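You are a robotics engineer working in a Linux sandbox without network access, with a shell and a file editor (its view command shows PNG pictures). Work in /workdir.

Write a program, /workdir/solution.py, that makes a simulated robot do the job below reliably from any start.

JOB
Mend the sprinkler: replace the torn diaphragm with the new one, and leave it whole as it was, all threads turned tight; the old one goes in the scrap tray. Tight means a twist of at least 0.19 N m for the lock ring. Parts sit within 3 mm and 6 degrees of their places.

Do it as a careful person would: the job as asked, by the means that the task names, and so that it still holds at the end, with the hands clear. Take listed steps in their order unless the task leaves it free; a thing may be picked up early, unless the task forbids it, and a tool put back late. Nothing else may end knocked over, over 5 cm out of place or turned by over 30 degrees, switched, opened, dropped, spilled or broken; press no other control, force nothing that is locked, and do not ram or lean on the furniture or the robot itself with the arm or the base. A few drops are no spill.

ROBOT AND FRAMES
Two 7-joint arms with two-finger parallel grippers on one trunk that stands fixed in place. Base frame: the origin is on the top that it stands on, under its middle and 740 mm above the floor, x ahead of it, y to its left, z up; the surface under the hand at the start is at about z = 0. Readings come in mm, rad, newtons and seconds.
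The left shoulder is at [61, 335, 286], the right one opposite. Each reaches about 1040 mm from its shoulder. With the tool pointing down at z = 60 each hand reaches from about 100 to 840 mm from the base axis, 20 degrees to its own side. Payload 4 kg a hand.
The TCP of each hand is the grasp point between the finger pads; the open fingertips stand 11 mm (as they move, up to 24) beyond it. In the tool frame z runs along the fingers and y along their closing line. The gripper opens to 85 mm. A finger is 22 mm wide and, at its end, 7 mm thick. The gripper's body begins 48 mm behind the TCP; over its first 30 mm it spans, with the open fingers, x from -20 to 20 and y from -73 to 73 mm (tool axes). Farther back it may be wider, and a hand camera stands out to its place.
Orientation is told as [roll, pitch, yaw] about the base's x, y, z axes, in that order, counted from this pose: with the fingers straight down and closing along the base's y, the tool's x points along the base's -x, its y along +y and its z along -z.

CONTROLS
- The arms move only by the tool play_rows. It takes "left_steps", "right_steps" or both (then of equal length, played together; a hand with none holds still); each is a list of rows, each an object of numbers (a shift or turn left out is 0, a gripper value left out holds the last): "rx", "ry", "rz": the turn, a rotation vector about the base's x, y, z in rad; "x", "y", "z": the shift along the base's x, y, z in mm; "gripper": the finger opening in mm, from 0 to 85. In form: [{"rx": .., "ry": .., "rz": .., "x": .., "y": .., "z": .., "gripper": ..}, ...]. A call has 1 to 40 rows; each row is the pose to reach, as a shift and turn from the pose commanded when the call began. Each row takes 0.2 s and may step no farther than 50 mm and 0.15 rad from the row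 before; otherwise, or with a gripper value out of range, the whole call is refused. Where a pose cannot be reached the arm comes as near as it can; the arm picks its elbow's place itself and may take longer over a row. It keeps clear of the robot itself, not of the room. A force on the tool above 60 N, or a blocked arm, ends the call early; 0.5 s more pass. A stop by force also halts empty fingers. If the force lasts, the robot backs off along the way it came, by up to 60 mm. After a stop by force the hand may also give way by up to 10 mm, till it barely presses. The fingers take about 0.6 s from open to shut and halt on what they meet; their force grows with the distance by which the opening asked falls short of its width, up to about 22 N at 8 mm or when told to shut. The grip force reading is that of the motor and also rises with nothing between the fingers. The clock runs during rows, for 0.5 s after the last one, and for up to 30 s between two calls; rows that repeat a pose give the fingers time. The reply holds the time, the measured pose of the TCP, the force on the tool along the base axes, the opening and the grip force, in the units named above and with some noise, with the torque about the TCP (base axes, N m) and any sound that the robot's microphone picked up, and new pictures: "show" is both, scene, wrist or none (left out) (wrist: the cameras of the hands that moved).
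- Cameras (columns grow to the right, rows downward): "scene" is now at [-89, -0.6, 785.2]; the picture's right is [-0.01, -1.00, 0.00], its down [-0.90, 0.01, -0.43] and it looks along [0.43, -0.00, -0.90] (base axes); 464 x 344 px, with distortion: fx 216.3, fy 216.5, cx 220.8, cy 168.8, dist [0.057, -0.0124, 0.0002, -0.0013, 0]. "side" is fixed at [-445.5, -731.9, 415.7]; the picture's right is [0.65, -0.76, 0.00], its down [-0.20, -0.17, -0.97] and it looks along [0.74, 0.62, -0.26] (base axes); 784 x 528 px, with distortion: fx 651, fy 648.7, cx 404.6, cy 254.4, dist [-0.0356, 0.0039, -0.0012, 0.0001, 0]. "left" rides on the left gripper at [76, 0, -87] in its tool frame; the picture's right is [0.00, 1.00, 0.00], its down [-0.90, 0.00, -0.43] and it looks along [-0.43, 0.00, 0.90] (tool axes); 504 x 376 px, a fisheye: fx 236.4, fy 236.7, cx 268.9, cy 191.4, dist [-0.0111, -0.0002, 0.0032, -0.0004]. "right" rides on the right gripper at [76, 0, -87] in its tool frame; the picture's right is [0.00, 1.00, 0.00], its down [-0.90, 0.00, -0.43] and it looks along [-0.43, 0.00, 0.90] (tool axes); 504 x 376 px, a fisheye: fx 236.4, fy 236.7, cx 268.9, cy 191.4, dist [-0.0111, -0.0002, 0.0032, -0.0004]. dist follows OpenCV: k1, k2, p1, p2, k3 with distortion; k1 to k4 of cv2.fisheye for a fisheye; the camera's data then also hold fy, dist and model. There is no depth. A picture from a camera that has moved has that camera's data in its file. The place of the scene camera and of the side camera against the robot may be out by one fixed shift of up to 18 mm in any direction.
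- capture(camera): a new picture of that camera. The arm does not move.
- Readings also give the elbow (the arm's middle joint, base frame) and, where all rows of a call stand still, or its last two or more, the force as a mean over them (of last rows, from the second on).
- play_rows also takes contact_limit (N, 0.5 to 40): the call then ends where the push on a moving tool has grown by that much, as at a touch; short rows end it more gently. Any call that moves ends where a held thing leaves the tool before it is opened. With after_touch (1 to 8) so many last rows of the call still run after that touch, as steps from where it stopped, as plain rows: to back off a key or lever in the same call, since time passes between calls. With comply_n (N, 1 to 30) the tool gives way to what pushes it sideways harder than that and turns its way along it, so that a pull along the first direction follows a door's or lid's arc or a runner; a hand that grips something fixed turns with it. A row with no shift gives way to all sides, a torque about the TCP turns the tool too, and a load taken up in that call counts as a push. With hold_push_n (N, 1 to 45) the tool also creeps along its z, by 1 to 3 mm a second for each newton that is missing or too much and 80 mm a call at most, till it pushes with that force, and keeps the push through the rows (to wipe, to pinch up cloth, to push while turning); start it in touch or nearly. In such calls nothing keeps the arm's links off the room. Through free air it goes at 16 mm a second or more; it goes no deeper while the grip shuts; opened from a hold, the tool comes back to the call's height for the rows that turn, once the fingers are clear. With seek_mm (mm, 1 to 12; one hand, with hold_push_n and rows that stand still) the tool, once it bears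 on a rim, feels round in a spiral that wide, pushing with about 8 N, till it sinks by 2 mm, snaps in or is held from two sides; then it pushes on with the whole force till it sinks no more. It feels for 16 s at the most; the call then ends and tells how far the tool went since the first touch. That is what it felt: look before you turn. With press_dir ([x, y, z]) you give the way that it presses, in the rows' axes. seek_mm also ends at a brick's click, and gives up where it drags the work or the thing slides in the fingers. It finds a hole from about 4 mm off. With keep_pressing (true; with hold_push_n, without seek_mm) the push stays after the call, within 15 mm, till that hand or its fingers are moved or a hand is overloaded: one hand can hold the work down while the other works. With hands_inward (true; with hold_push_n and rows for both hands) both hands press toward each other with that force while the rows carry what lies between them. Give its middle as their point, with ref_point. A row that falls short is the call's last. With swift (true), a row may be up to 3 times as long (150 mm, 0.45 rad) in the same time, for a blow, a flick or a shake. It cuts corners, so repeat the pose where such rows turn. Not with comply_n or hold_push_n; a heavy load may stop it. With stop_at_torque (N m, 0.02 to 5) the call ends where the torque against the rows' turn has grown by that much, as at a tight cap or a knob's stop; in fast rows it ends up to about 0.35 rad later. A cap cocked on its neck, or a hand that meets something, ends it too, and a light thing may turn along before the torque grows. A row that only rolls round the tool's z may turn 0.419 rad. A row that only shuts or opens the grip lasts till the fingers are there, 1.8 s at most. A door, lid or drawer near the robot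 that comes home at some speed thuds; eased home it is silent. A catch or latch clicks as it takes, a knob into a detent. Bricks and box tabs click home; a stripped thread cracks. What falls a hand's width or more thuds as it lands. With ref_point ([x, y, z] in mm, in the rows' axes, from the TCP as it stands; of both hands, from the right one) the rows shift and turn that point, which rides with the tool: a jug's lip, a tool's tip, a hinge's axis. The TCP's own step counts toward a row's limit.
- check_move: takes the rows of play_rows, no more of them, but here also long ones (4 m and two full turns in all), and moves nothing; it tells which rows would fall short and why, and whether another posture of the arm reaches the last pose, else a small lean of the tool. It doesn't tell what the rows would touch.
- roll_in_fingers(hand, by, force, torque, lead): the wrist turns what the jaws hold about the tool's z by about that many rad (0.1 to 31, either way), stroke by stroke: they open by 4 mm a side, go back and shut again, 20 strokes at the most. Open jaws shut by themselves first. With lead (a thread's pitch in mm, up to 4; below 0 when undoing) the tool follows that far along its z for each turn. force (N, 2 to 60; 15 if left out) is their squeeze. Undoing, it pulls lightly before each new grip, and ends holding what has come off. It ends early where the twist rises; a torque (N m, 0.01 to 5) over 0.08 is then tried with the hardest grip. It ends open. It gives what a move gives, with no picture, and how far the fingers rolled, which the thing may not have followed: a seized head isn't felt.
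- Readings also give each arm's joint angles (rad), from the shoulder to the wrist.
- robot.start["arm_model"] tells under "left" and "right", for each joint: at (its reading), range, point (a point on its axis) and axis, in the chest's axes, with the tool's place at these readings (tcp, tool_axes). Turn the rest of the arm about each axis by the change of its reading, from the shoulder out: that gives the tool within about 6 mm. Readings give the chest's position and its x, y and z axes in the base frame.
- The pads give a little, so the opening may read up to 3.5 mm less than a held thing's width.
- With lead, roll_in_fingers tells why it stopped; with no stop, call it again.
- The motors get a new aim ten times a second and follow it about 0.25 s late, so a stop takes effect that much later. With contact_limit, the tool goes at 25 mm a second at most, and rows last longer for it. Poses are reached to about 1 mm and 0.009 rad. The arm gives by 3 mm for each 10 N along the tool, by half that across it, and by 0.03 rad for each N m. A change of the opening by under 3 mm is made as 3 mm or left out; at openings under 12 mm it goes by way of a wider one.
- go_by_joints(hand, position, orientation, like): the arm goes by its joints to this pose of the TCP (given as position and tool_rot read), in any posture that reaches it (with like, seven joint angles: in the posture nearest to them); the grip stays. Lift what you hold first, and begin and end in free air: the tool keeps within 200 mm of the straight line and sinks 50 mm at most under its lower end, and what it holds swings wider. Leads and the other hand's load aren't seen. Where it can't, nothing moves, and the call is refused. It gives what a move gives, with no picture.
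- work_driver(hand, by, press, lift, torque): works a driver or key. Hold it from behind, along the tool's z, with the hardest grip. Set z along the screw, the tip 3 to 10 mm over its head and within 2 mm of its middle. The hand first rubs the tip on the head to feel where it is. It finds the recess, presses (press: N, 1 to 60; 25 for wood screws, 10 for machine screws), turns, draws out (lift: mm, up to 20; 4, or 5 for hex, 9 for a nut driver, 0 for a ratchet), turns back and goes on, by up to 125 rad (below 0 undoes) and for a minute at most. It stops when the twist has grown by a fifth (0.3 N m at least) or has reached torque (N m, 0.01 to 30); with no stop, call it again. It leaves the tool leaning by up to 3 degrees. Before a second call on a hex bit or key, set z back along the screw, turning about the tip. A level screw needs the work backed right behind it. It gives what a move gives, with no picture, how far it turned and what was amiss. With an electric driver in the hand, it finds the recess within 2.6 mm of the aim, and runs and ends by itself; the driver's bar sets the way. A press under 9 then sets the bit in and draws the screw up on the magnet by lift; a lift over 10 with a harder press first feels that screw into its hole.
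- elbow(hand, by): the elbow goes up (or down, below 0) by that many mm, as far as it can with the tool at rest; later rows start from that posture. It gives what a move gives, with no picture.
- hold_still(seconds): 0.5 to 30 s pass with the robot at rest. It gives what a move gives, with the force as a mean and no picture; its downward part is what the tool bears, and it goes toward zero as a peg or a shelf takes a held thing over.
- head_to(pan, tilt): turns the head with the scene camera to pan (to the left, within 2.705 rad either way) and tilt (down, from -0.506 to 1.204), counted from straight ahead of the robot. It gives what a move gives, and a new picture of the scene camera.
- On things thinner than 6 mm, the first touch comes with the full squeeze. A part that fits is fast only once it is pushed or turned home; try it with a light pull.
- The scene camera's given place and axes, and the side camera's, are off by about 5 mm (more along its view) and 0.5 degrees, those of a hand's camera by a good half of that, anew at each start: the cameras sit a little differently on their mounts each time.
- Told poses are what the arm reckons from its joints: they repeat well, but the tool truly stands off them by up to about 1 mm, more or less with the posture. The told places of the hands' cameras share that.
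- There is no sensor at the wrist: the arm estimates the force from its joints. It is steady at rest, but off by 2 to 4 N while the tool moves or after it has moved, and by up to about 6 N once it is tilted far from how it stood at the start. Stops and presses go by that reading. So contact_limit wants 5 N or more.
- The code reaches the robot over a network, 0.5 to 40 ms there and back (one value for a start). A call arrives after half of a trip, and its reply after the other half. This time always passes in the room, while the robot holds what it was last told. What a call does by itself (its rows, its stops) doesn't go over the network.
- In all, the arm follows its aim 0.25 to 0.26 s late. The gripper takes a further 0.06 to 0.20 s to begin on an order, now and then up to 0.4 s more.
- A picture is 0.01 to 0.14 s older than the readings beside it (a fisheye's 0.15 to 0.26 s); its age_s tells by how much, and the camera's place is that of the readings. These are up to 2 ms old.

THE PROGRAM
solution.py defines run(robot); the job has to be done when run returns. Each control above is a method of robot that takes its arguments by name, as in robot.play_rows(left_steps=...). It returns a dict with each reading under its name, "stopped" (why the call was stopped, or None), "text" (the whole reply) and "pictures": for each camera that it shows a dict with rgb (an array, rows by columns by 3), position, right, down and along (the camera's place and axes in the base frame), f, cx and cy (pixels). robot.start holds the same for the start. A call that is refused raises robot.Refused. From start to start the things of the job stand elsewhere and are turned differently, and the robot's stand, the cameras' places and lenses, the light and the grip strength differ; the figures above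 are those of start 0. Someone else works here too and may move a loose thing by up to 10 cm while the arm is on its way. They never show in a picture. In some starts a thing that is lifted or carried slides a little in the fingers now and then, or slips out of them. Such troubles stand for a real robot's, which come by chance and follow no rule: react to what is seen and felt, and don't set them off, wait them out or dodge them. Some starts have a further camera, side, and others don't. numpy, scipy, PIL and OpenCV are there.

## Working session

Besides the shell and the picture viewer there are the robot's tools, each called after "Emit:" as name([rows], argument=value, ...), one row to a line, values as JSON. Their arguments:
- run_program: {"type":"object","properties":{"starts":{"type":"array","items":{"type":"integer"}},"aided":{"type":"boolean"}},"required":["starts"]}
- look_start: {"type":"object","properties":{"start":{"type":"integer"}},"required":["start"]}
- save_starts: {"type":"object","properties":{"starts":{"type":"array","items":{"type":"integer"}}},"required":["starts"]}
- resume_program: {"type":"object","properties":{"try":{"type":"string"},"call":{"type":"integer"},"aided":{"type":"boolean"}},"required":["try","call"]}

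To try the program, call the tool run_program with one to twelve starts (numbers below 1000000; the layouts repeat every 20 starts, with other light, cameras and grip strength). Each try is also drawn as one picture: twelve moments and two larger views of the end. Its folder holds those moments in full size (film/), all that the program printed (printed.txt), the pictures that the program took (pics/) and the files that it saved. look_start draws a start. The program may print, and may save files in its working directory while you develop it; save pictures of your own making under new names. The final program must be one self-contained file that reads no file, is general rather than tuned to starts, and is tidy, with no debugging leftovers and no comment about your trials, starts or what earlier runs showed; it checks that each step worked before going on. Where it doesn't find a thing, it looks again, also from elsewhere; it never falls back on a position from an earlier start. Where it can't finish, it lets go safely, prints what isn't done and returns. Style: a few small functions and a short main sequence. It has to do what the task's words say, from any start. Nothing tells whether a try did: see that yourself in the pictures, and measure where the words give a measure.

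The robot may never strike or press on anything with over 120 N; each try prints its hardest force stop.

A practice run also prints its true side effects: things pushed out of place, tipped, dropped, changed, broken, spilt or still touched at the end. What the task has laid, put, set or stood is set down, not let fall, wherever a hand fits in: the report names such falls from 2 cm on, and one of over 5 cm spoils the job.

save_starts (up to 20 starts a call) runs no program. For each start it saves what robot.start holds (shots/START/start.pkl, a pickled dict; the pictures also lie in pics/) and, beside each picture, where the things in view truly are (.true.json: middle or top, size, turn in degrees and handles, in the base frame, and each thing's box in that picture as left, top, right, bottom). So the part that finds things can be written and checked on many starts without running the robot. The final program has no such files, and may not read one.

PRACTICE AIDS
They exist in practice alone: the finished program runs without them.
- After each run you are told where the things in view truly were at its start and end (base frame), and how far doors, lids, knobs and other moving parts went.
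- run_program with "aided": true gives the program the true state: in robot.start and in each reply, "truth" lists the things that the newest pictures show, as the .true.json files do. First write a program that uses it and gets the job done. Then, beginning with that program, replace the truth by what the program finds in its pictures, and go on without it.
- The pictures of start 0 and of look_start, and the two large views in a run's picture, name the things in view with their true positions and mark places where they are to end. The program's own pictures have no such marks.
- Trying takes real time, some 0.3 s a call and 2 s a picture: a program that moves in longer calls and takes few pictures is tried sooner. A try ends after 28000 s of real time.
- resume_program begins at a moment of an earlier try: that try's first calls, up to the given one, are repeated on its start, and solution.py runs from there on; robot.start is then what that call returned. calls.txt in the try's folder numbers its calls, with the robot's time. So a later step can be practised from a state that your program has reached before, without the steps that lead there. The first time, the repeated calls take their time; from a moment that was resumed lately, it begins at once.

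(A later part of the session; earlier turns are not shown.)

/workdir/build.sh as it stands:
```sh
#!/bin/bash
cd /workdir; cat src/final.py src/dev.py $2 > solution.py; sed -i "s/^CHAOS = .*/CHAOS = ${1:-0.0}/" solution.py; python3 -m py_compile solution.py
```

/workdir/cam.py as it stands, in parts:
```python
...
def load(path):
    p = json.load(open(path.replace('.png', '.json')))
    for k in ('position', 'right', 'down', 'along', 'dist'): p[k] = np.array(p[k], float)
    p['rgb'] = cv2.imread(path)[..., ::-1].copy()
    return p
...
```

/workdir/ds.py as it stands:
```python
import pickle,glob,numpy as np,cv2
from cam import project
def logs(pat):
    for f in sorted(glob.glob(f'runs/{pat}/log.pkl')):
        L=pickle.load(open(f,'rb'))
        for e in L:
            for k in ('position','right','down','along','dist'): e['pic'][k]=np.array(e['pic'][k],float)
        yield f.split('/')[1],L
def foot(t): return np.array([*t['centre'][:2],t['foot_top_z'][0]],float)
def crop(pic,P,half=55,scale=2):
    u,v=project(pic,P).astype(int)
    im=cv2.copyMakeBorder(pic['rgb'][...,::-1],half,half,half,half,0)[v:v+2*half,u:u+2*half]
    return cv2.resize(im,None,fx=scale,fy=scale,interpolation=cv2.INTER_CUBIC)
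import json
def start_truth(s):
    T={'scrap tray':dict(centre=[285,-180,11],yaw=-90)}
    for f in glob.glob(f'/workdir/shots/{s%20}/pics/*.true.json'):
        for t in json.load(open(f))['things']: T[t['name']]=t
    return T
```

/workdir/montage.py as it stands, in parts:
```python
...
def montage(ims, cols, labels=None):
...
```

```bash
cd /workdir && python3 mkres.py 73; cat src/dev.py | head -80; cat rep.sh
```

```text
055_start258 call 428 spring [112.0, -44.0, 69.0]


# ================================================================ development logging
import pickle, time, traceback, json
np.set_printoptions(precision=2, suppress=True, linewidth=200)
VERBOSE = False
CHAOS = 0.0
_rng = np.random.default_rng()
_LOG, _TXT, _T = [], [], dict(truth={}, depth=0, time=0, bench=None)
_NAMES = {'lock ring': 'lock ring', 'bonnet': 'valve bonnet', 'spring': 'valve spring', 'torn diaphragm': 'torn diaphragm', 'new diaphragm': 'diaphragm', 'scrap tray': 'scrap tray'}
def _say(*a):
    _TXT.append('%6.1f ' % _T['time'] + '  ' * _T['depth'] + ' '.join(str(x) for x in a))
def _show(x):
    if isinstance(x, Thing): return x.name
    if isinstance(x, Arm): return x.side
    if isinstance(x, Bench): return ''
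    if isinstance(x, Rest): return 'tilt%d' % np.degrees(x.tilt)
    if isinstance(x, dict): return 'pic'
    if isinstance(x, (float, np.floating)): return '%.2f' % x
    if isinstance(x, (list, tuple, set)):
        if len(x) and isinstance(list(x)[0], tuple): return 'solids'
        return '(' + ','.join(_show(y) for y in x) + ')'
    return str(x)
def _wrap(f, name, quiet=False):
    def g(*a, **k):
        if not quiet: _say(name, *[_show(x) for x in a])
        _T['depth'] += 1
        try:
            r = f(*a, **k)
        except Exception as e:
            _T['depth'] -= 1; _say('!!', name, type(e).__name__, str(e)[:150]); raise
        _T['depth'] -= 1
        if r is not None: _say('=', name, _show(r))
        return r
    return g
for _n in 'survey centre sight hunt take lower let_go lay_aside tray_floor check_below bring unscrew twist_home screw_down lock leave'.split():
    if _n in globals(): globals()[_n] = _wrap(globals()[_n], _n)
search = _wrap(search, 'search', True)
_match, _ranked = match, ranked
def match(*a, **k):
    r = _match(*a, **k)
    if len(a) == 4 and a[3] in (35, 10): _say('= fit %.2f' % r[0], r[1])
    return r
def _mw(_pm):
    def _m(self, pic, at, span):
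        r = _pm(self, pic, at, span)
        if span == 15 and traceback.extract_stack()[-2].name == 'sight': _say('= fit %.2f' % r[0], r[1], 'rest %d heading %d' % (self.rests.index(r[3]), np.degrees(r[2])) if r[3] is not self.rests[0] else '')
        return r
    return _m
for _c in (Part, Ring, Spring, Bonnet): _c.match = _mw(_c.match)
def ranked(m):
    r = _ranked(m)
    if traceback.extract_stack()[-2].name in ('spy', 'tray_floor'): _say('= best', *[_show(x) for x in r[:2]])
    return r
for _n in 'swing way_out'.split(): setattr(Bench, _n, _wrap(getattr(Bench, _n), _n, True))
_route = Bench.route
def _r(self, arm, goal):
    r = _route(self, arm, goal)
    if len(r) > 1: _say('VIA', arm.pose, r[0], r[1])
    return r
Bench.route = _r
_init = Bench.__init__
def _i(self, robot): _init(self, robot); _T['bench'] = self
Bench.__init__ = _i
def _foot(t): return np.array([*t['centre'][:2], t['foot_top_z'][0]], float)
class _Spy:
    def __init__(s, robot): s._r = robot; s.start = robot.start; s.Refused = robot.Refused
    def __getattr__(s, name):
        def call(**k):
            b = _T['bench']; arm = b.busy if b else None
            before = arm.read('joint angles') if arm else None
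            drop = False
            if name == 'play_rows' and b.held and len(k) == 1 and arm.pose[2] > 110 and 'gripper' not in k[arm.side + '_steps'][0] and _T.get('drops', 0) < 5 and not b.held.fallen and _rng.random() < CHAOS:
                rows = k[arm.side + '_steps']; rows = rows[:_rng.integers(0, len(rows))] or [dict(x=0., y=0., z=0.)]
                a = _rng.uniform(0, 6.28); v = _rng.uniform(8, 22); w = min(85, b.held.rest.width + 25)
                if arm.pose[2] + rows[-1]['z'] > 130:
                    rows = rows + [dict(rows[-1], x=rows[-1]['x'] + v * n * np.cos(a), y=rows[-1]['y'] + v * n * np.sin(a), gripper=w) for n in (1, 2)]
                    k = {arm.side + '_steps': rows}; drop = True; _T['drops'] = _T.get('drops', 0) + 1
            try:
                r = getattr(s._r, name)(**k)
#!/bin/bash
# one line of events for each run
for d in /workdir/runs/$1*/; do python3 - "$d" <<'P'
import sys,re
d=sys.argv[1]
try: T=open(d+'trace.txt').read().split('\n')
except: print(d,'no trace'); sys.exit()
out=[]; seat=[]; fits=[]; part=''; goal=''
for l in T:
    w=l.split()
    if len(w)<2: continue
    if w[1]=='lower': part=w[3][:3]; goal=float(re.findall(r'([-\d.]+)\s*\]',l)[0])
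    if w[1]=='=' and w[2]=='lower':
        if goal>40: seat.append('%s%+.1f'%(part,float(w[3])))
        elif abs(float(w[3]))>2: out.append('%s-down%+.1f'%(part,float(w[3])))
    if w[1]=='=' and w[2]=='fit': fits.append(float(w[3]))
    if w[1]=='!!' and w[2] in('take','lower','let_go','tray_floor','unscrew','screw_down','centre','survey','hunt'): out.append('%s:%s@%s'%(w[2],w[3],w[0]))
    if w[1]=='hunt': out.append('HUNT-'+w[2])
    if w[1] in('NOTE','REFUSED'): out.append(' '.join(w[:12])[:110])
    if w[1]=='=' and w[2] in('screw_down',) and w[3]!='True': out.append('SCREW-FAIL')
    if w[1]=='END': end=' '.join(w[0:1]+w[5:8]+w[-1:])
    if 'Traceback' in l: out.append('CRASH')
print(d.split('/')[-2],end,'minfit %.2f'%min(fits,default=0),'|',*seat,'|',*out)
P
done
```

Emit:
resume_program(try="055_start258", call=428, aided=true)

```text
start 258: the program ran to its end; ended at 768 s after 29 calls; force stops 0; side effects: none; picture: runs/056_start258/film.png
truly, at the start (base frame, mm): diaphragm middle [-5.0, -208.0, 11.0], turned -109.0 degrees; valve bonnet middle [110.0, -30.0, 80.0], turned -90.0 degrees; lock ring middle [110.0, -30.0, 60.0], turned -90.0 degrees; valve scrap top [235.0, -230.0, 4.0], turned -90.0 degrees; leaflet middle [320.0, 86.0, 133.0], turned -94.0 degrees
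truly, at the end (base frame, mm): diaphragm middle [110.0, -30.0, 69.0], turned -28.0 degrees; valve spring middle [0.0, -140.0, 8.0], turned 38.0 degrees; valve bonnet middle [420.0, -200.0, 19.0], turned -98.0 degrees; lock ring middle [349.0, -287.0, 10.0], turned -84.0 degrees; torn diaphragm middle [235.0, -231.0, 15.0], turned -89.0 degrees; valve scrap top [235.0, -231.0, 4.0], turned -90.0 degrees; scrap tray middle [235.0, -231.0, 11.0], turned -90.0 degrees; leaflet middle [320.0, 86.0, 133.0], turned -94.0 degrees
laid aside [   0.21 -139.83    0.  ] False
```

```bash
cd /workdir && python3 - <<'P'
import pickle
F=pickle.load(open('falls.pkl','rb'))
for k in (9,36,46):
    d=F[k]; print(k,d['run'],d['part'],d['t']['centre'],{a:b for a,b in d['t'].items() if a not in('centre',)})
P
python3 mkres.py 46
```

```text
9 024_start30 torn [250.0, 55.0, 75.0] {'name': 'torn diaphragm', 'size': [44.0, 44.0, 22.0], 'yaw': -88.0, 'tilt': 0, 'foot_top_z': [64.0, 86.0]}
36 030_start71 torn [177.0, 121.0, 75.0] {'name': 'torn diaphragm', 'size': [44.0, 44.0, 22.0], 'yaw': -88.0, 'tilt': 0, 'foot_top_z': [64.0, 86.0]}
46 032_start89 torn [313.0, 79.0, 68.0] {'name': 'torn diaphragm', 'size': [44.0, 44.0, 22.0], 'yaw': 58.0, 'tilt': 135, 'foot_top_z': [42.0, 93.0]}
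032_start89 call 145 torn [313.0, 79.0, 68.0]
```

```bash
cd /workdir && python3 mkres.py 36 && python3 -c "
from ds import start_truth
print({k:v['centre'] for k,v in start_truth(11).items()})"
```

```text
030_start71 call 332 torn [177.0, 121.0, 75.0]Traceback (most recent call last):
  File "<string>", line 3, in <module>
    print({k:v['centre'] for k,v in start_truth(11).items()})
             ~^^^^^^^^^^
KeyError: 'centre'
```

Emit:
resume_program(try="030_start71", call=332, aided=true)

```text
start 71: the program ran to its end; ended at 702 s after 60 calls; force stops 0; side effects: none; picture: runs/057_start71/film.png
truly, at the start (base frame, mm): diaphragm middle [94.0, -198.0, 11.0], turned 63.0 degrees; valve bonnet middle [160.0, 120.0, 80.0], turned -90.0 degrees; lock ring middle [160.0, 120.0, 60.0], turned -90.0 degrees; valve scrap top [251.0, -104.0, 4.0], turned 81.0 degrees; leaflet middle [481.0, 172.0, 133.0], turned -81.0 degrees; scrap tray middle [251.0, -104.0, 11.0], turned 81.0 degrees
truly, at the end (base frame, mm): diaphragm middle [94.0, -198.0, 11.0], turned 63.0 degrees; valve spring middle [362.0, 179.0, 7.0], turned 7.0 degrees; valve bonnet middle [339.0, 222.0, -22.0], turned -16.0 degrees; lock ring middle [300.0, 121.0, 10.0], turned -138.0 degrees; torn diaphragm middle [279.0, 221.0, 11.0], turned 9.0 degrees; valve scrap top [251.0, -104.0, 4.0], turned 81.0 degrees; leaflet middle [481.0, 172.0, 133.0], turned -81.0 degrees; scrap tray middle [251.0, -104.0, 11.0], turned 81.0 degrees
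laid aside [278.44 220.73   0.  ] False
```

```bash
cd /workdir && cp src/final.py src/final_v6.py && cp src/final.py solution.py && python3 -m py_compile solution.py && (python3 -m pyflakes solution.py 2>&1 | head) ; cat t10.py | head -40; grep -n "truth\|open(\|pickle" solution.py
```

```text
python3.13: No module named pyflakes
# offline planning check with a stub robot
import pickle,sys,time,numpy as np
from ds import start_truth, logs
exec(open('src/final.py').read())
np.set_printoptions(precision=1,suppress=True,linewidth=200)
over_pics={int(n.split('start')[1]):L[0]['pic'] for n,L in logs('01[78]*')}
class Stub:
    class Refused(Exception): pass
def fake_follow(self,pose):
    self.pose=np.array(pose,float); self.reply=dict(self.reply); self.reply[self.side+'_position']=pose[:3]; return False
def mv(self,pose,step=45,**o):
    if 'contact_limit' in o and o['contact_limit']==6: pose=backed(pose,6)
    return fake_follow(self,pose)
Arm.move=mv; Arm.go_by_joints=lambda s,p: fake_follow(s,p)
def gr(s,o): s.reply=dict(s.reply); s.reply[s.side+'_width']=o
Arm.grip=gr; Arm.clasp=lambda s,w=None: gr(s,w or s.read('width'))
sight=lambda bench,arm,part,pose: part.at
tray_floor=lambda b,arm,part: b.tray.at+[0,0,4]
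_route=Bench.route
def rt(s,arm,g):
    r=_route(s,arm,g)
    if len(r)>1: out.append('via%s'%r[0][[0,1,3]])
    return r
Bench.route=rt
_lower=lower
def lower(b,arm,part,at,lean=0.):
    if at[2]<2: out.append('%s:%s%s%s'%(arm.side[0],part.name[:3],at[:2].astype(int).tolist(),' lean%.2f'%lean if lean else ''))
    return _lower(b,arm,part,at,lean)
import os
_ap=approach
def approach(b,part,arms): # CROSS
    arm,poses=_ap(b,part,arms)
    if not in_valve(part.at): out.append('x%.1f'%abs(poses[0][3]-poses[-1][3]))
    return arm,poses
def tipmap(b):
    arm=b.arms[0]; keep=b.new.at; b.new.at=None
    for lean in (0.95,-0.75):
        out.append('\n   %.2f:'%lean+' '.join('%d'%(b.stances(arm,b.new,at,lean)[1]>8).sum() for at in islice(b.spots(b.new,[arm]),12)))
    b.new.at=keep
for st in map(int,sys.argv[1:] or range(20)):
```

Emit:
run_program(starts=[260,261,262,263,264,265,266,267,268,269], aided=false)

```text
start 260: the program ran to its end; ended at 536 s after 307 calls; force stops 0; side effects: none; picture: runs/058_start260/film.png
truly, at the start (base frame, mm): diaphragm middle [126.0, -205.0, 11.0], turned 53.0 degrees; valve bonnet middle [160.0, 20.0, 80.0], turned -90.0 degrees; lock ring middle [160.0, 20.0, 60.0], turned -90.0 degrees; valve scrap top [285.0, -180.0, 4.0], turned -90.0 degrees; leaflet middle [399.0, 142.0, 133.0], turned -101.0 degrees; scrap tray middle [285.0, -180.0, 11.0], turned -90.0 degrees
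truly, at the end (base frame, mm): diaphragm middle [160.0, 20.0, 69.0], turned -97.0 degrees; valve bonnet middle [160.0, 20.0, 80.0], turned -89.0 degrees; lock ring middle [160.0, 20.0, 60.0], turned 50.0 degrees; torn diaphragm middle [287.0, -179.0, 15.0], turned -109.0 degrees; valve scrap top [285.0, -180.0, 4.0], turned -90.0 degrees

start 261: the program ran to its end; ended at 537 s after 325 calls; force stops 0; side effects: none; picture: runs/058_start261/film.png
truly, at the start (base frame, mm): diaphragm middle [171.0, -133.0, 11.0], turned -86.0 degrees; valve bonnet middle [260.0, 120.0, 80.0], turned -90.0 degrees; lock ring middle [260.0, 120.0, 60.0], turned -90.0 degrees; valve scrap top [385.0, -80.0, 4.0], turned -90.0 degrees; leaflet middle [604.0, 216.0, 133.0], turned -87.0 degrees; scrap tray middle [385.0, -80.0, 11.0], turned -90.0 degrees
truly, at the end (base frame, mm): diaphragm middle [260.0, 121.0, 69.0], turned -82.0 degrees; valve bonnet middle [261.0, 120.0, 80.0], turned -20.0 degrees; lock ring middle [260.0, 120.0, 60.0], turned 88.0 degrees; torn diaphragm middle [385.0, -79.0, 15.0], turned -66.0 degrees; valve scrap top [385.0, -80.0, 4.0], turned -90.0 degrees; long divider middle [331.0, -810.0, 24.0], turned -90.0 degrees; long divider middle [298.0, -810.0, 24.0], turned -90.0 degrees; short divider middle [265.0, -810.0, 24.0], turned -90.0 degrees; short divider middle [232.0, -810.0, 24.0], turned -90.0 degrees; slotted block middle [265.0, -810.0, 9.0], turned -90.0 degrees; name plate middle [199.0, -810.0, 25.0], turned -90.0 degrees

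start 262: the program ran to its end; ended at 520 s after 303 calls; force stops 0; side effects: none; picture: runs/058_start262/film.png
truly, at the start (base frame, mm): diaphragm middle [45.0, -194.0, 11.0], turned -76.0 degrees; valve bonnet middle [160.0, 20.0, 80.0], turned -90.0 degrees; lock ring middle [160.0, 20.0, 60.0], turned -90.0 degrees; valve scrap top [285.0, -180.0, 4.0], turned -90.0 degrees; leaflet middle [453.0, 60.0, 133.0], turned -90.0 degrees
truly, at the end (base frame, mm): diaphragm middle [160.0, 20.0, 69.0], turned 38.0 degrees; valve bonnet middle [160.0, 20.0, 80.0], turned -89.0 degrees; lock ring middle [160.0, 20.0, 60.0], turned 42.0 degrees; torn diaphragm middle [286.0, -179.0, 15.0], turned -110.0 degrees; valve scrap top [285.0, -180.0, 4.0], turned -90.0 degrees

start 263: the program ran to its end; ended at 565 s after 344 calls; force stops 0; side effects: none; picture: runs/058_start263/film.png
truly, at the start (base frame, mm): diaphragm middle [230.0, 127.0, 11.0], turned 146.0 degrees; valve bonnet middle [420.0, 40.0, 80.0], turned 180.0 degrees; lock ring middle [420.0, 40.0, 60.0], turned 180.0 degrees; valve scrap top [220.0, -85.0, 4.0], turned 180.0 degrees; leaflet middle [538.0, -237.0, 133.0], turned 172.0 degrees; scrap tray middle [220.0, -85.0, 11.0], turned 180.0 degrees
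truly, at the end (base frame, mm): diaphragm middle [421.0, 40.0, 69.0], turned 139.0 degrees; valve bonnet middle [420.0, 40.0, 80.0], turned 179.0 degrees; lock ring middle [420.0, 40.0, 60.0], turned -45.0 degrees; torn diaphragm middle [221.0, -87.0, 15.0], turned -177.0 degrees; valve scrap top [220.0, -85.0, 4.0], turned -180.0 degrees

start 264: the program ran to its end; ended at 531 s after 322 calls; force stops 0; side effects: none; picture: runs/058_start264/film.png
truly, at the start (base frame, mm): diaphragm middle [110.0, -22.0, 11.0], turned 39.0 degrees; valve bonnet middle [260.0, 120.0, 80.0], turned -90.0 degrees; lock ring middle [260.0, 120.0, 60.0], turned -90.0 degrees; valve scrap top [342.0, -119.0, 4.0], turned -74.0 degrees; scrap tray middle [342.0, -119.0, 11.0], turned -74.0 degrees; leaflet middle [570.0, 41.0, 133.0], turned -84.0 degrees
truly, at the end (base frame, mm): diaphragm middle [260.0, 120.0, 69.0], turned -174.0 degrees; valve bonnet middle [260.0, 120.0, 80.0], turned -89.0 degrees; lock ring middle [260.0, 120.0, 60.0], turned 41.0 degrees; torn diaphragm middle [341.0, -120.0, 15.0], turned -104.0 degrees; valve scrap top [342.0, -119.0, 4.0], turned -74.0 degrees; long divider middle [331.0, -810.0, 24.0], turned -90.0 degrees; long divider middle [298.0, -810.0, 24.0], turned -90.0 degrees; short divider middle [265.0, -810.0, 24.0], turned -90.0 degrees; short divider middle [232.0, -810.0, 24.0], turned -90.0 degrees; slotted block middle [265.0, -810.0, 9.0], turned -90.0 degrees; name plate middle [199.0, -810.0, 25.0], turned -90.0 degrees

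start 265: the program ran to its end; ended at 492 s after 296 calls; force stops 0; side effects: none; picture: runs/058_start265/film.png
truly, at the start (base frame, mm): diaphragm middle [200.0, -81.0, 11.0], turned -101.0 degrees; valve bonnet middle [310.0, 70.0, 80.0], turned -90.0 degrees; lock ring middle [310.0, 70.0, 60.0], turned -90.0 degrees; valve scrap top [435.0, -130.0, 4.0], turned -90.0 degrees; leaflet middle [628.0, 159.0, 133.0], turned -87.0 degrees; scrap tray middle [435.0, -130.0, 11.0], turned -90.0 degrees
truly, at the end (base frame, mm): diaphragm middle [310.0, 69.0, 69.0], turned 14.0 degrees; valve bonnet middle [310.0, 70.0, 80.0], turned -90.0 degrees; lock ring middle [310.0, 70.0, 60.0], turned 38.0 degrees; torn diaphragm middle [435.0, -131.0, 15.0], turned -69.0 degrees; valve scrap top [435.0, -130.0, 4.0], turned -90.0 degrees

start 266: the program ran to its end; ended at 624 s after 374 calls; force stops 0; side effects: none; picture: runs/058_start266/film.png
truly, at the start (base frame, mm): diaphragm middle [155.0, -85.0, 11.0], turned -78.0 degrees; valve bonnet middle [160.0, 120.0, 80.0], turned -90.0 degrees; lock ring middle [160.0, 120.0, 60.0], turned -90.0 degrees; valve scrap top [285.0, -80.0, 4.0], turned -90.0 degrees; leaflet middle [445.0, 257.0, 133.0], turned -94.0 degrees; scrap tray middle [285.0, -80.0, 11.0], turned -90.0 degrees
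truly, at the end (base frame, mm): diaphragm middle [160.0, 120.0, 69.0], turned 107.0 degrees; valve bonnet middle [160.0, 119.0, 80.0], turned -95.0 degrees; lock ring middle [160.0, 120.0, 60.0], turned 38.0 degrees; torn diaphragm middle [285.0, -82.0, 15.0], turned -94.0 degrees; valve scrap top [285.0, -80.0, 4.0], turned -90.0 degrees; long divider middle [231.0, -810.0, 24.0], turned -90.0 degrees

start 267: the program ran to its end; ended at 490 s after 296 calls; force stops 0; side effects: none; picture: runs/058_start267/film.png
truly, at the start (base frame, mm): diaphragm middle [108.0, -150.0, 11.0], turned 24.0 degrees; valve bonnet middle [160.0, 70.0, 80.0], turned -90.0 degrees; lock ring middle [160.0, 70.0, 60.0], turned -90.0 degrees; valve scrap top [245.0, -157.0, 4.0], turned 92.0 degrees; leaflet middle [477.0, 46.0, 133.0], turned -101.0 degrees; scrap tray middle [245.0, -157.0, 11.0], turned 92.0 degrees
truly, at the end (base frame, mm): diaphragm middle [160.0, 70.0, 69.0], turned 100.0 degrees; valve bonnet middle [160.0, 70.0, 80.0], turned -91.0 degrees; lock ring middle [160.0, 70.0, 60.0], turned 38.0 degrees; torn diaphragm middle [245.0, -157.0, 15.0], turned -90.0 degrees; valve scrap top [245.0, -157.0, 4.0], turned 92.0 degrees

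start 268: the program ran to its end; ended at 499 s after 296 calls; force stops 0; side effects: none; picture: runs/058_start268/film.png
truly, at the start (base frame, mm): diaphragm middle [375.0, -18.0, 11.0], turned 102.0 degrees; valve bonnet middle [260.0, 70.0, 80.0], turned -90.0 degrees; lock ring middle [260.0, 70.0, 60.0], turned -90.0 degrees; valve scrap top [385.0, -130.0, 4.0], turned -90.0 degrees; leaflet middle [594.0, 126.0, 133.0], turned -95.0 degrees; scrap tray middle [385.0, -130.0, 11.0], turned -90.0 degrees
truly, at the end (base frame, mm): diaphragm middle [260.0, 70.0, 69.0], turned 175.0 degrees; valve bonnet middle [260.0, 71.0, 80.0], turned -89.0 degrees; lock ring middle [260.0, 70.0, 60.0], turned 40.0 degrees; torn diaphragm middle [384.0, -130.0, 15.0], turned -54.0 degrees; valve scrap top [385.0, -130.0, 4.0], turned -90.0 degrees

start 269: the program ran to its end; ended at 912 s after 487 calls; force stops 0; side effects: none; picture: runs/058_start269/film.png
truly, at the start (base frame, mm): diaphragm middle [130.0, -79.0, 11.0], turned -21.0 degrees; valve bonnet middle [310.0, 70.0, 80.0], turned -90.0 degrees; lock ring middle [310.0, 70.0, 60.0], turned -90.0 degrees; valve scrap top [435.0, -130.0, 4.0], turned -90.0 degrees; leaflet middle [579.0, 182.0, 133.0], turned -103.0 degrees; scrap tray middle [435.0, -130.0, 11.0], turned -90.0 degrees
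truly, at the end (base frame, mm): diaphragm middle [310.0, 70.0, 69.0], turned -10.0 degrees; valve bonnet middle [310.0, 70.0, 80.0], turned -90.0 degrees; lock ring middle [310.0, 70.0, 60.0], turned 39.0 degrees; torn diaphragm middle [434.0, -130.0, 15.0], turned -72.0 degrees; valve scrap top [435.0, -130.0, 4.0], turned -90.0 degrees
```

```bash
cd /workdir && ls runs/058_start261 runs/058_start261/film; cat runs/058_start*/printed.txt | head; tail -45 runs/058_start261/calls.txt | cut -c1-220
```

```text
runs/058_start261:
calls.txt
film
film.png
pics
printed.txt
solution.py

runs/058_start261/film:
00_0s.png
01_20s.png
02_55s.png
03_87s.png
04_115s.png
05_145s.png
06_180s.png
07_224s.png
08_276s.png
09_366s.png
10_455s.png
11_537s.png
281 443.4 s play_rows
282 444.3 s play_rows
283 445.3 s hold_still
284 445.4 s capture
285 446.2 s play_rows
286 446.9 s play_rows
287 447.6 s go_by_joints
288 448.6 s play_rows
289 449.3 s play_rows
290 451.9 s play_rows
291 454.7 s play_rows
292 456.5 s play_rows
293 461.4 s play_rows
294 462.7 s play_rows
295 467.7 s play_rows
296 468.8 s play_rows
297 473.7 s play_rows
298 474.8 s play_rows
299 479.8 s play_rows
300 481.4 s play_rows
301 486.3 s play_rows
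302 487.6 s play_rows
303 492.6 s play_rows
304 494.2 s play_rows
305 499.5 s play_rows
306 500.6 s play_rows
307 505.7 s play_rows
308 507.5 s play_rows
309 512.5 s play_rows
310 513.9 s play_rows
311 518.8 s play_rows
312 520.4 s play_rows
313 522.3 s play_rows
314 523.1 s play_rows
315 523.8 s play_rows
316 525.1 s play_rows
317 526.2 s play_rows
318 527.2 s hold_still
319 527.2 s capture
320 528.4 s play_rows
321 529.1 s play_rows
322 529.8 s play_rows
323 530.5 s play_rows
324 532.3 s play_rows
325 537.4 s go_by_joints
```

View /workdir/runs/058_start261/film.png

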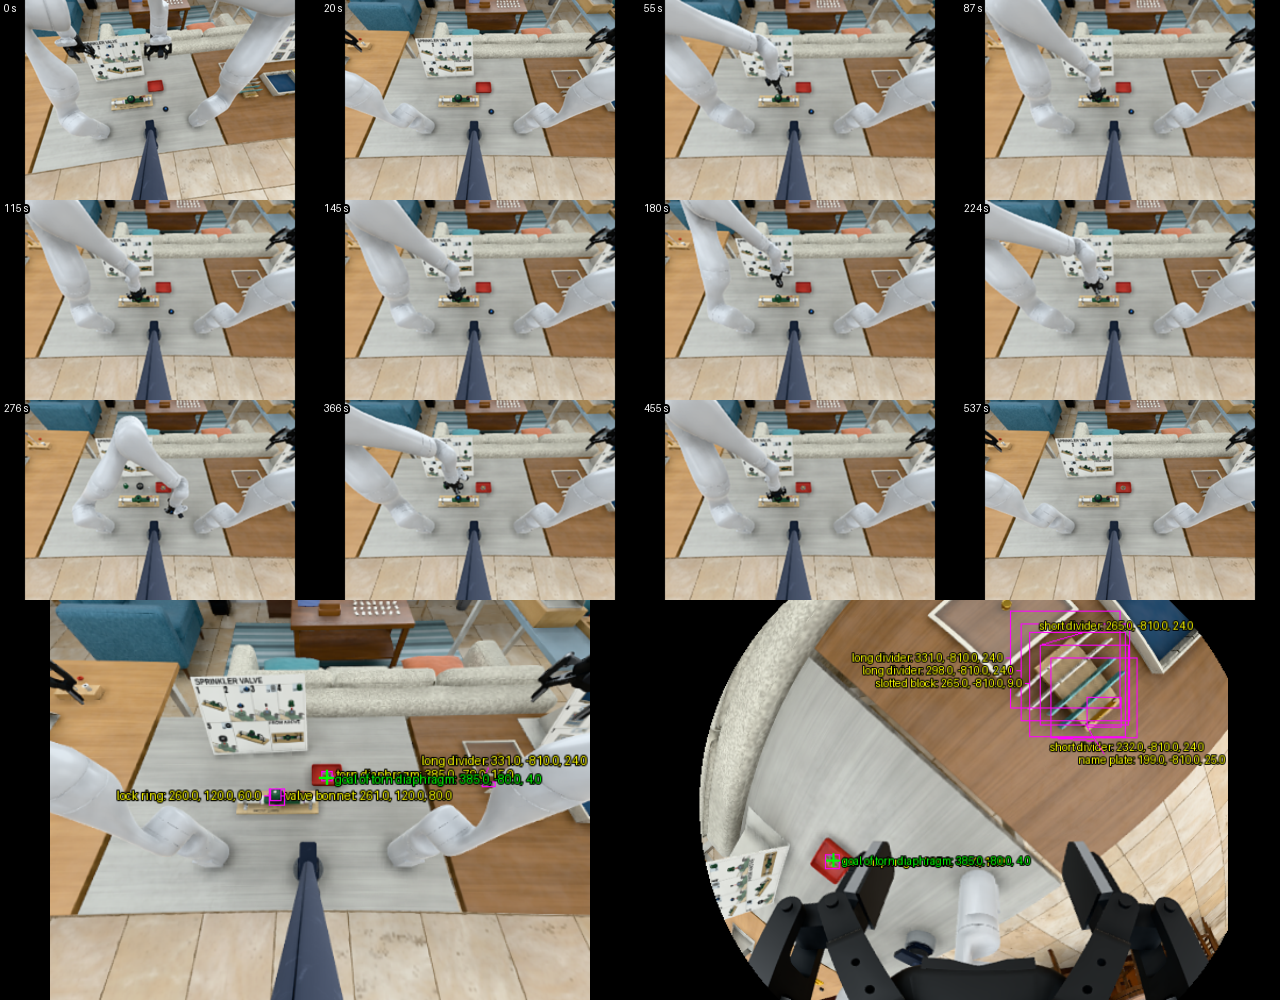

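```bash
cd /workdir && cat > solution.py <<'P'
def run(robot):
    s = robot.start
    print('at resume', s['time'], s['left_torque'], s['left_width'], s['left_position'], s['left_tool_rot'])
    r = robot.hold_still(seconds=1.0)
    print('still, gripped', r['left_torque'])
    r = robot.play_rows(left_steps=[{'gripper': 72.0}] * 3)
    r = robot.hold_still(seconds=1.0)
    print('released (offset)', r['left_torque'])
P
```

```text
(no output)
```

Emit:
resume_program(try="058_start261", call=315, aided=false)

```text
start 261: the program ran to its end; ended at 528 s after 3 calls; force stops 0; side effects: none; picture: runs/059_start261/film.png
truly, at the start (base frame, mm): diaphragm middle [171.0, -133.0, 11.0], turned -86.0 degrees; valve bonnet middle [260.0, 120.0, 80.0], turned -90.0 degrees; lock ring middle [260.0, 120.0, 60.0], turned -90.0 degrees; valve scrap top [385.0, -80.0, 4.0], turned -90.0 degrees; leaflet middle [604.0, 216.0, 133.0], turned -87.0 degrees; scrap tray middle [385.0, -80.0, 11.0], turned -90.0 degrees
truly, at the end (base frame, mm): diaphragm middle [260.0, 121.0, 69.0], turned -82.0 degrees; valve bonnet middle [261.0, 120.0, 80.0], turned -20.0 degrees; lock ring middle [260.0, 120.0, 60.0], turned 88.0 degrees; torn diaphragm middle [385.0, -79.0, 15.0], turned -66.0 degrees; valve scrap top [385.0, -80.0, 4.0], turned -90.0 degrees; scrap tray middle [385.0, -80.0, 11.0], turned -90.0 degrees; leaflet middle [604.0, 216.0, 133.0], turned -87.0 degrees; long divider middle [331.0, -810.0, 24.0], turned -90.0 degrees; long divider middle [298.0, -810.0, 24.0], turned -90.0 degrees; short divider middle [265.0, -810.0, 24.0], turned -90.0 degrees; short divider middle [232.0, -810.0, 24.0], turned -90.0 degrees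; slotted block middle [265.0, -810.0, 9.0], turned -90.0 degrees; name plate middle [199.0, -810.0, 25.0], turned -90.0 degrees
at resume 523.8 [-0.01, -0.07, 0.75] 59.6 [260.0, 119.6, 73.0] [0.002, 0.0, 2.822]
still, gripped [0.0, -0.09, 0.72]
released (offset) [-0.03, -0.06, -0.02]
```

```bash
cd /workdir && cp src/final.py solution.py && sed -n 80,140p src/dev.py; grep -h -i "crack\|strip" -r runs/*/trace.txt runs/*/printed.txt | head; grep -h -A6 "twist_home left" runs/053_start22[0-3]/trace.txt | cut -c1-170 | head -40
```

```text
                r = getattr(s._r, name)(**k)
                if drop: r = dict(r, stopped='chaos: the held thing left the tool'); _say('DROP', b.held.name)
            except s.Refused as e:
                _say('REFUSED', name, str(e)[:150]); raise
            _T['time'] = r.get('time', _T['time']); _T['calls'] = _T.get('calls', 0) + 1
            ex = [l for l in r['text'].split('\n') if l.strip() and not l.startswith(('left_', 'right_', 'chest', 'head', 'time', 'stops so far', 'stopped in')) and 'joints allow' not in l and 'changed by as much' not in l]
            if ex and name != 'capture': _say('NOTE', name, [e[:150] for e in ex])
            if name == 'go_by_joints' and arm and k['hand'] == arm.side and k['position'][2] < 300:
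                d = np.abs(np.array(r[arm.side + '_joint angles']) - before).max()
                if d > 0.4: _say('POSTURE', '%.2f' % d, before, np.array(r[arm.side + '_joint angles']), arm.side)
            if name == 'play_rows' and arm:
                rows = k.get(arm.side + '_steps', [{}]); g = lambda n: np.array(r[arm.side + '_' + n])
                opts = {o: v for o, v in k.items() if not o.endswith('_steps')}
                if VERBOSE and arm.pose[2] < 100 or opts or r['stopped'] or (0 < abs(rows[-1].get('rz', 0)) < 0.03 and arm.pose[2] < 100) or ('gripper' in rows[0] and 66 < arm.pose[2] < 84):
                    _say('. #%d' % _T['calls'], list(opts.values()) or rows[0].get('gripper', ''), np.array([rows[-1].get(c, 0) for c in ('x', 'y', 'z', 'rz')]) if VERBOSE else '', 'STOP ' + r['stopped'].split(': ')[-1][:22] if r['stopped'] else '', g('position'), 'yaw %.3f' % g('tool_rot')[2], 'w', g('width'), 'F', g('contact_force'), 'Tz', g('torque')[2])
            if name == 'capture':
                cam = k['camera']; T = {t['name']: t for t in r.get('truth', [])}
                stack = [f.name for f in traceback.extract_stack() if f.name not in ('g', 'call', 'picture')]
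                held = {p.name: None if p.at is None else p.at.copy() for p in b.parts}; held['things'] = [(t.at.copy(), t.yaw) if t.at is not None else None for t in (b.valve, b.tray, b.leaflet)]
                pic = dict(r['pictures'][cam]); pic['rgb'] = cv2.imencode('.png', pic['rgb'])[1]
                _LOG.append(dict(tag='/'.join(stack[-2:]), pic=pic, truth=T, side=cam, time=_T['time'], pose=arm.pose.copy() if arm else None, squint=arm.squint.copy() if arm else None, drift=arm.drift.copy() if arm else None, parts=held, call=_T['calls'], depth=list(_TXT[-3:])))
                _say('PIC', len(_LOG) - 1, '#%d' % _T['calls'], cam, *['%s%s%s' % (n.split()[-1][:3] if 'torn' not in n else 'torn', _foot(t).astype(int).tolist(), '/%d' % t['tilt'] if t['tilt'] > 2 else '') for n, t in T.items() if n in _NAMES.values()])
            return r
        return call
_run = run
def run(robot):
    t0 = time.process_time()
    try:
        _run(_Spy(robot))
    except Exception:
        _say(traceback.format_exc()); print(traceback.format_exc()[-700:])
    finally:
        b = _T['bench']
        _say('END cpu %.0f' % (time.process_time() - t0), 'valve', b.valve.at, 'squint', [a.squint for a in b.arms], b.arms[0].side)
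        pickle.dump(_LOG, open('log2.pkl', 'wb')); open('trace.txt', 'w').write('\n'.join(_TXT) + '\n')
 470.1     twist_home left [260.19 120.08  58.  ] 0.54
 470.8       . #285    [260.3 120.   72.6] yaw 2.800 w 59.2 F [-0.6 -1.5 -0.7] Tz 0.45
 471.5       . #286    [260.3 120.   72.6] yaw 2.787 w 59.2 F [-1.1 -2.5 -0.7] Tz 0.61
 471.5     = twist_home True
 472.6     . #287 72.0   [260.3 120.2  72.6] yaw 2.770 w 72.0 F [-0.4 -0.1 -0.8] Tz 0.07
 472.6   = screw_down True
 474.5   PIC 20 #290 left dia[260, 120, 58] bon[260, 120, 61] rin[260, 120, 50] torn[384, -80, 4] tra[385, -80, 0]
```

View /workdir/runs/058_start269/film.png

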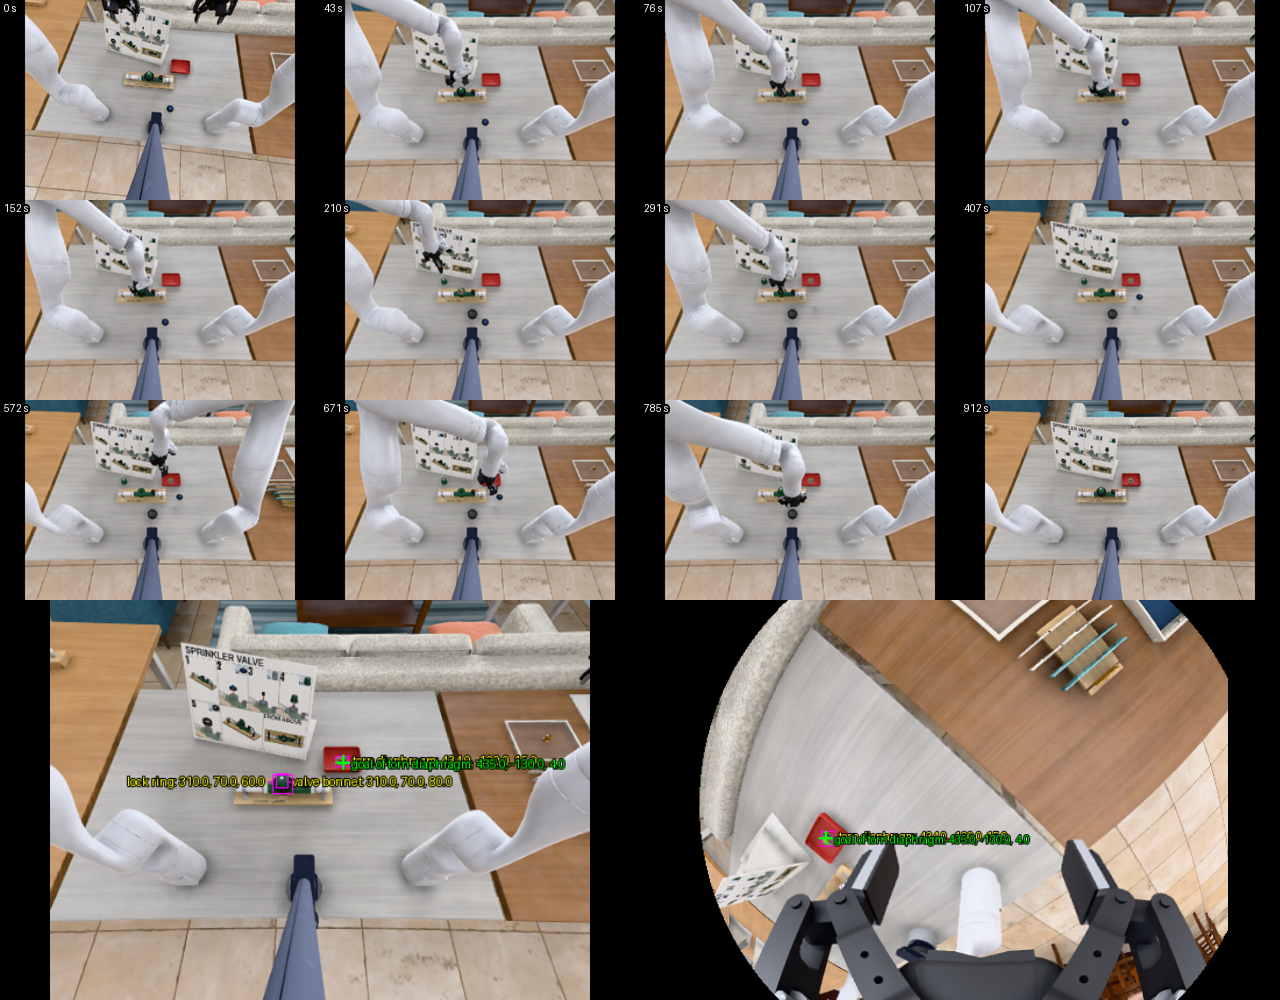

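```bash
cd /workdir && cat montage.py; ls runs/058_start269/pics | grep png | tr '\n' ' '; echo; grep capture runs/058_start269/calls.txt | tr '\n' ';'; for s in 260 261 262 263 264 265 266 267 268; do echo; echo $s $(ls runs/058_start$s/pics | grep -c png); done
```

```text
import cv2, numpy as np, sys
def montage(ims, cols, labels=None):
    h=max(i.shape[0] for i in ims); w=max(i.shape[1] for i in ims)
    rows=(len(ims)+cols-1)//cols
    M=np.zeros((rows*h,cols*w,3),np.uint8)
    for k,i in enumerate(ims):
        i=i.copy()
        if labels: cv2.putText(i,str(labels[k]),(4,16),0,0.55,(0,255,255),2)
        M[k//cols*h:k//cols*h+i.shape[0],k%cols*w:k%cols*w+i.shape[1]]=i
    return M
000_left.png 000_right.png 000_scene.png 000_side.png 007_scene.png 009_scene.png 019_left.png 023_left.png 026_left.png 034_left.png 038_left.png 041_left.png 114_left.png 135_left.png 156_left.png 173_left.png 184_left.png 191_left.png 227_left.png 233_left.png 240_left.png 246_left.png 253_left.png 267_right.png 281_left.png 288_left.png 302_right.png 316_left.png 322_left.png 330_left.png 344_right.png 350_right.png 364_left.png 371_left.png 381_left.png 388_left.png 395_left.png 414_left.png 421_left.png 440_left.png 447_left.png 465_left.png 473_left.png 491_left.png 533_left.png 
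7 20.5 s capture;15 43.8 s capture;18 49.8 s capture;21 53.5 s capture;27 59.6 s capture;30 65.6 s capture;33 69.3 s capture;91 184.9 s capture;110 208.5 s capture;129 233.0 s capture;144 250.7 s capture;154 262.0 s capture;161 269.8 s capture;193 328.7 s capture;199 337.3 s capture;205 345.9 s capture;211 356.0 s capture;217 364.8 s capture;230 390.9 s capture;243 417.3 s capture;249 428.4 s capture;262 453.4 s capture;275 479.0 s capture;281 489.0 s capture;288 502.9 s capture;301 530.2 s capture;307 541.2 s capture;320 592.2 s capture;326 602.7 s capture;334 672.0 s capture;341 683.0 s capture;348 688.5 s capture;366 715.0 s capture;373 723.1 s capture;391 748.5 s capture;398 756.9 s capture;416 782.2 s capture;423 789.9 s capture;441 816.0 s capture;481 902.0 s capture;
260 26

261 30

262 26

263 31

264 28

265 26

266 31

267 26

268 26
```

```bash
cd /workdir && python3 - <<'P'
import cv2,glob
from montage import montage
fs=[f for f in sorted(glob.glob('runs/058_start269/pics/*.png')) if 173<=int(f.split('/')[-1][:3])<=447]
ims=[cv2.resize(cv2.imread(f),(300,224),interpolation=cv2.INTER_AREA) for f in fs]
cv2.imwrite('v/m269.png',montage(ims,6,[f.split('/')[-1][:-4] for f in fs]))
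# the looks into the valve after each of the four fittings, for the ten tries
rows=[];lab=[]
for s in range(260,270):
    fs=[f for f in sorted(glob.glob(f'runs/058_start{s}/pics/*.png')) if 'scene' not in f and 'side' not in f]
    print(s,[f.split('/')[-1][:-4] for f in fs[-10:]])
P
```

```text
260 ['187_left', '196_left', '217_left', '225_left', '244_left', '252_left', '271_left', '280_left', '300_left', '343_left']
261 ['229_left', '237_left', '243_left', '251_left', '270_left', '277_left', '297_left', '304_left', '323_left', '361_left']
262 ['185_left', '193_left', '213_left', '220_left', '240_left', '247_left', '267_left', '274_left', '293_left', '338_left']
263 ['244_right', '252_right', '258_right', '266_right', '285_right', '292_right', '312_right', '319_right', '338_right', '380_right']
264 ['208_left', '216_left', '236_left', '243_left', '262_left', '270_left', '289_left', '296_left', '316_left', '358_left']
265 ['184_left', '191_left', '211_left', '219_left', '238_left', '246_left', '265_left', '272_left', '292_left', '330_left']
266 ['268_right', '275_right', '295_right', '302_right', '321_right', '329_right', '348_right', '355_right', '374_right', '412_right']
267 ['185_left', '192_left', '212_left', '219_left', '239_left', '246_left', '266_left', '273_left', '292_left', '330_left']
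268 ['184_left', '191_left', '211_left', '218_left', '238_left', '245_left', '265_left', '272_left', '291_left', '331_left']
269 ['388_left', '395_left', '414_left', '421_left', '440_left', '447_left', '465_left', '473_left', '491_left', '533_left']
```

View /workdir/v/m269.png

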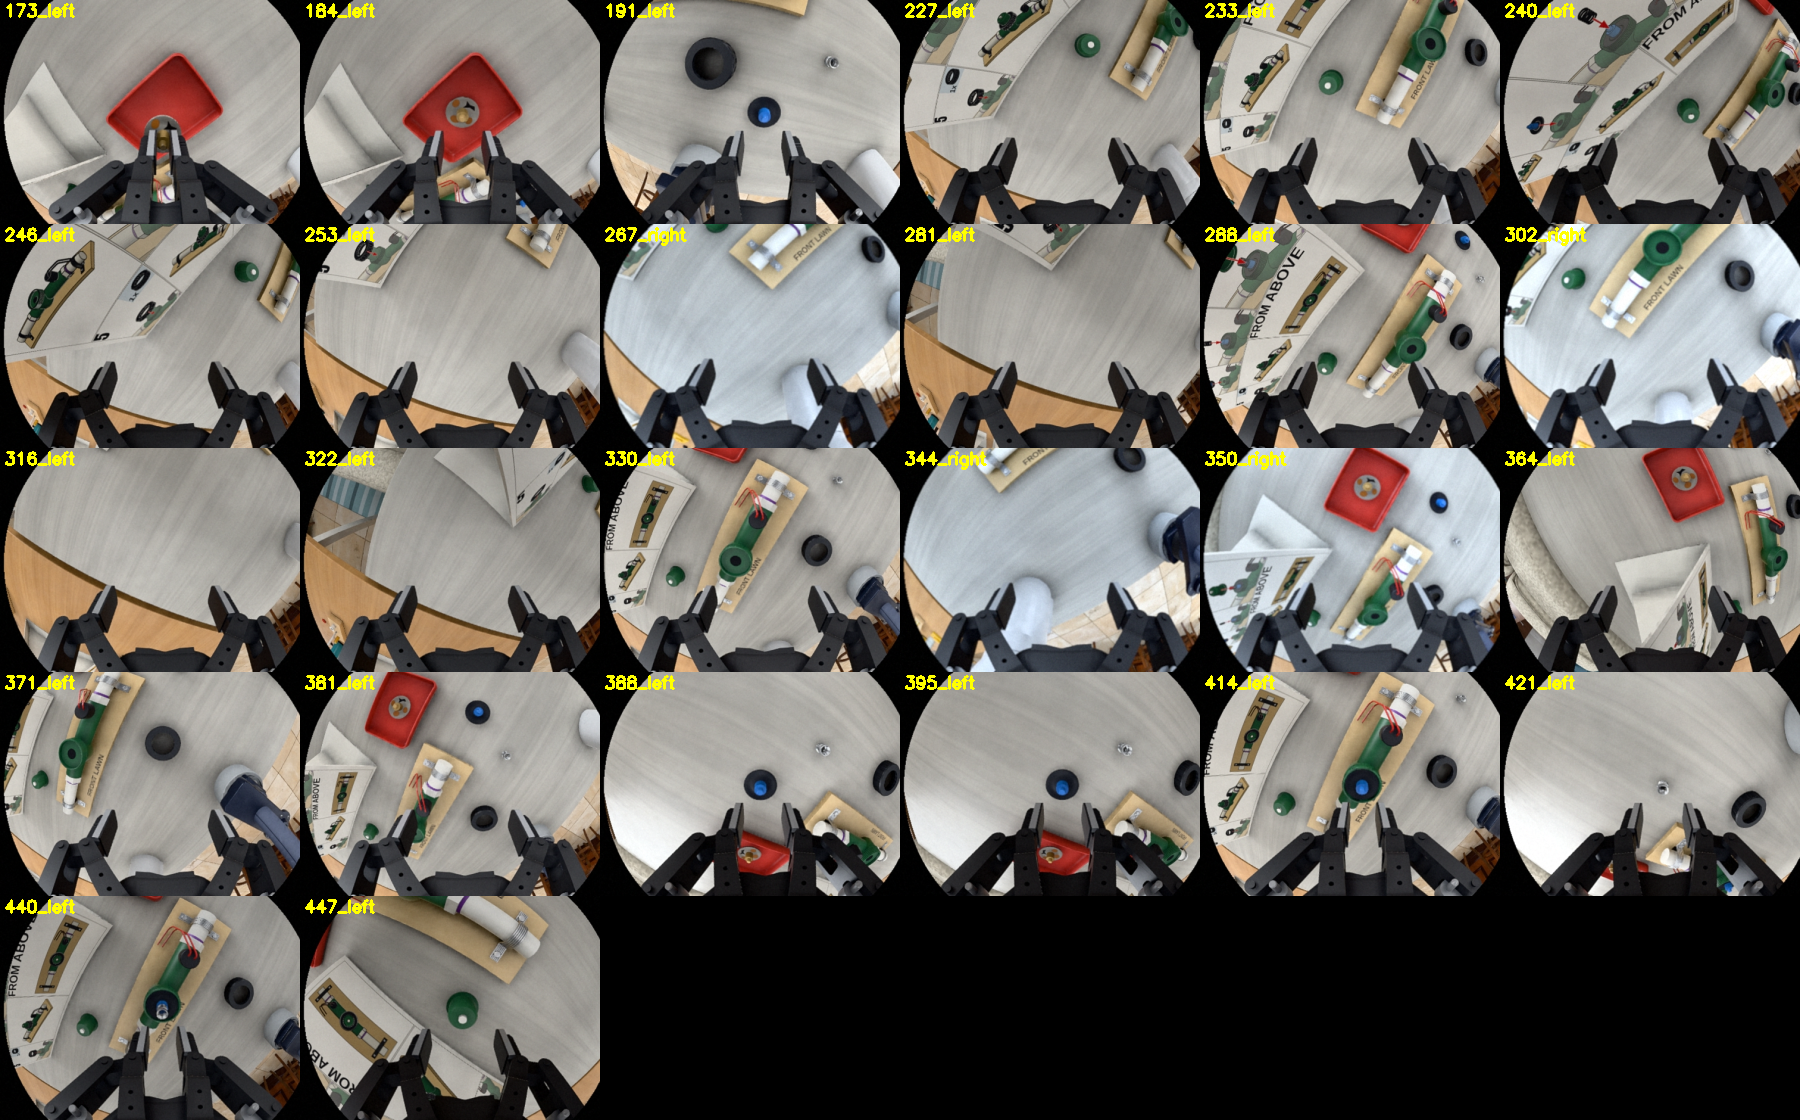

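```bash
cd /workdir && ./build.sh 0.0 && grep -n "^CHAOS" solution.py && sed -n 160,194p runs/058_start269/calls.txt | tr '\n' ';'
```

```text
1030:CHAOS = 0.0
160 269.8 s hold_still;161 269.8 s capture;162 270.6 s play_rows;163 272.9 s play_rows;164 274.2 s play_rows;165 275.4 s play_rows;166 278.1 s play_rows;167 279.4 s play_rows;168 280.7 s play_rows;169 281.8 s play_rows;170 282.6 s play_rows;171 284.4 s play_rows;172 286.4 s go_by_joints;173 287.3 s play_rows;174 288.0 s play_rows;175 291.1 s play_rows;176 308.2 s play_rows;177 309.5 s play_rows;178 311.4 s play_rows;179 312.2 s go_by_joints;180 313.1 s play_rows;181 314.4 s play_rows;182 316.8 s play_rows;183 318.2 s play_rows;184 321.1 s play_rows;185 321.8 s go_by_joints;186 322.8 s play_rows;187 323.9 s play_rows;188 324.7 s play_rows;189 325.4 s play_rows;190 326.2 s go_by_joints;191 327.7 s play_rows;192 328.7 s hold_still;193 328.7 s capture;194 333.3 s play_rows;
```

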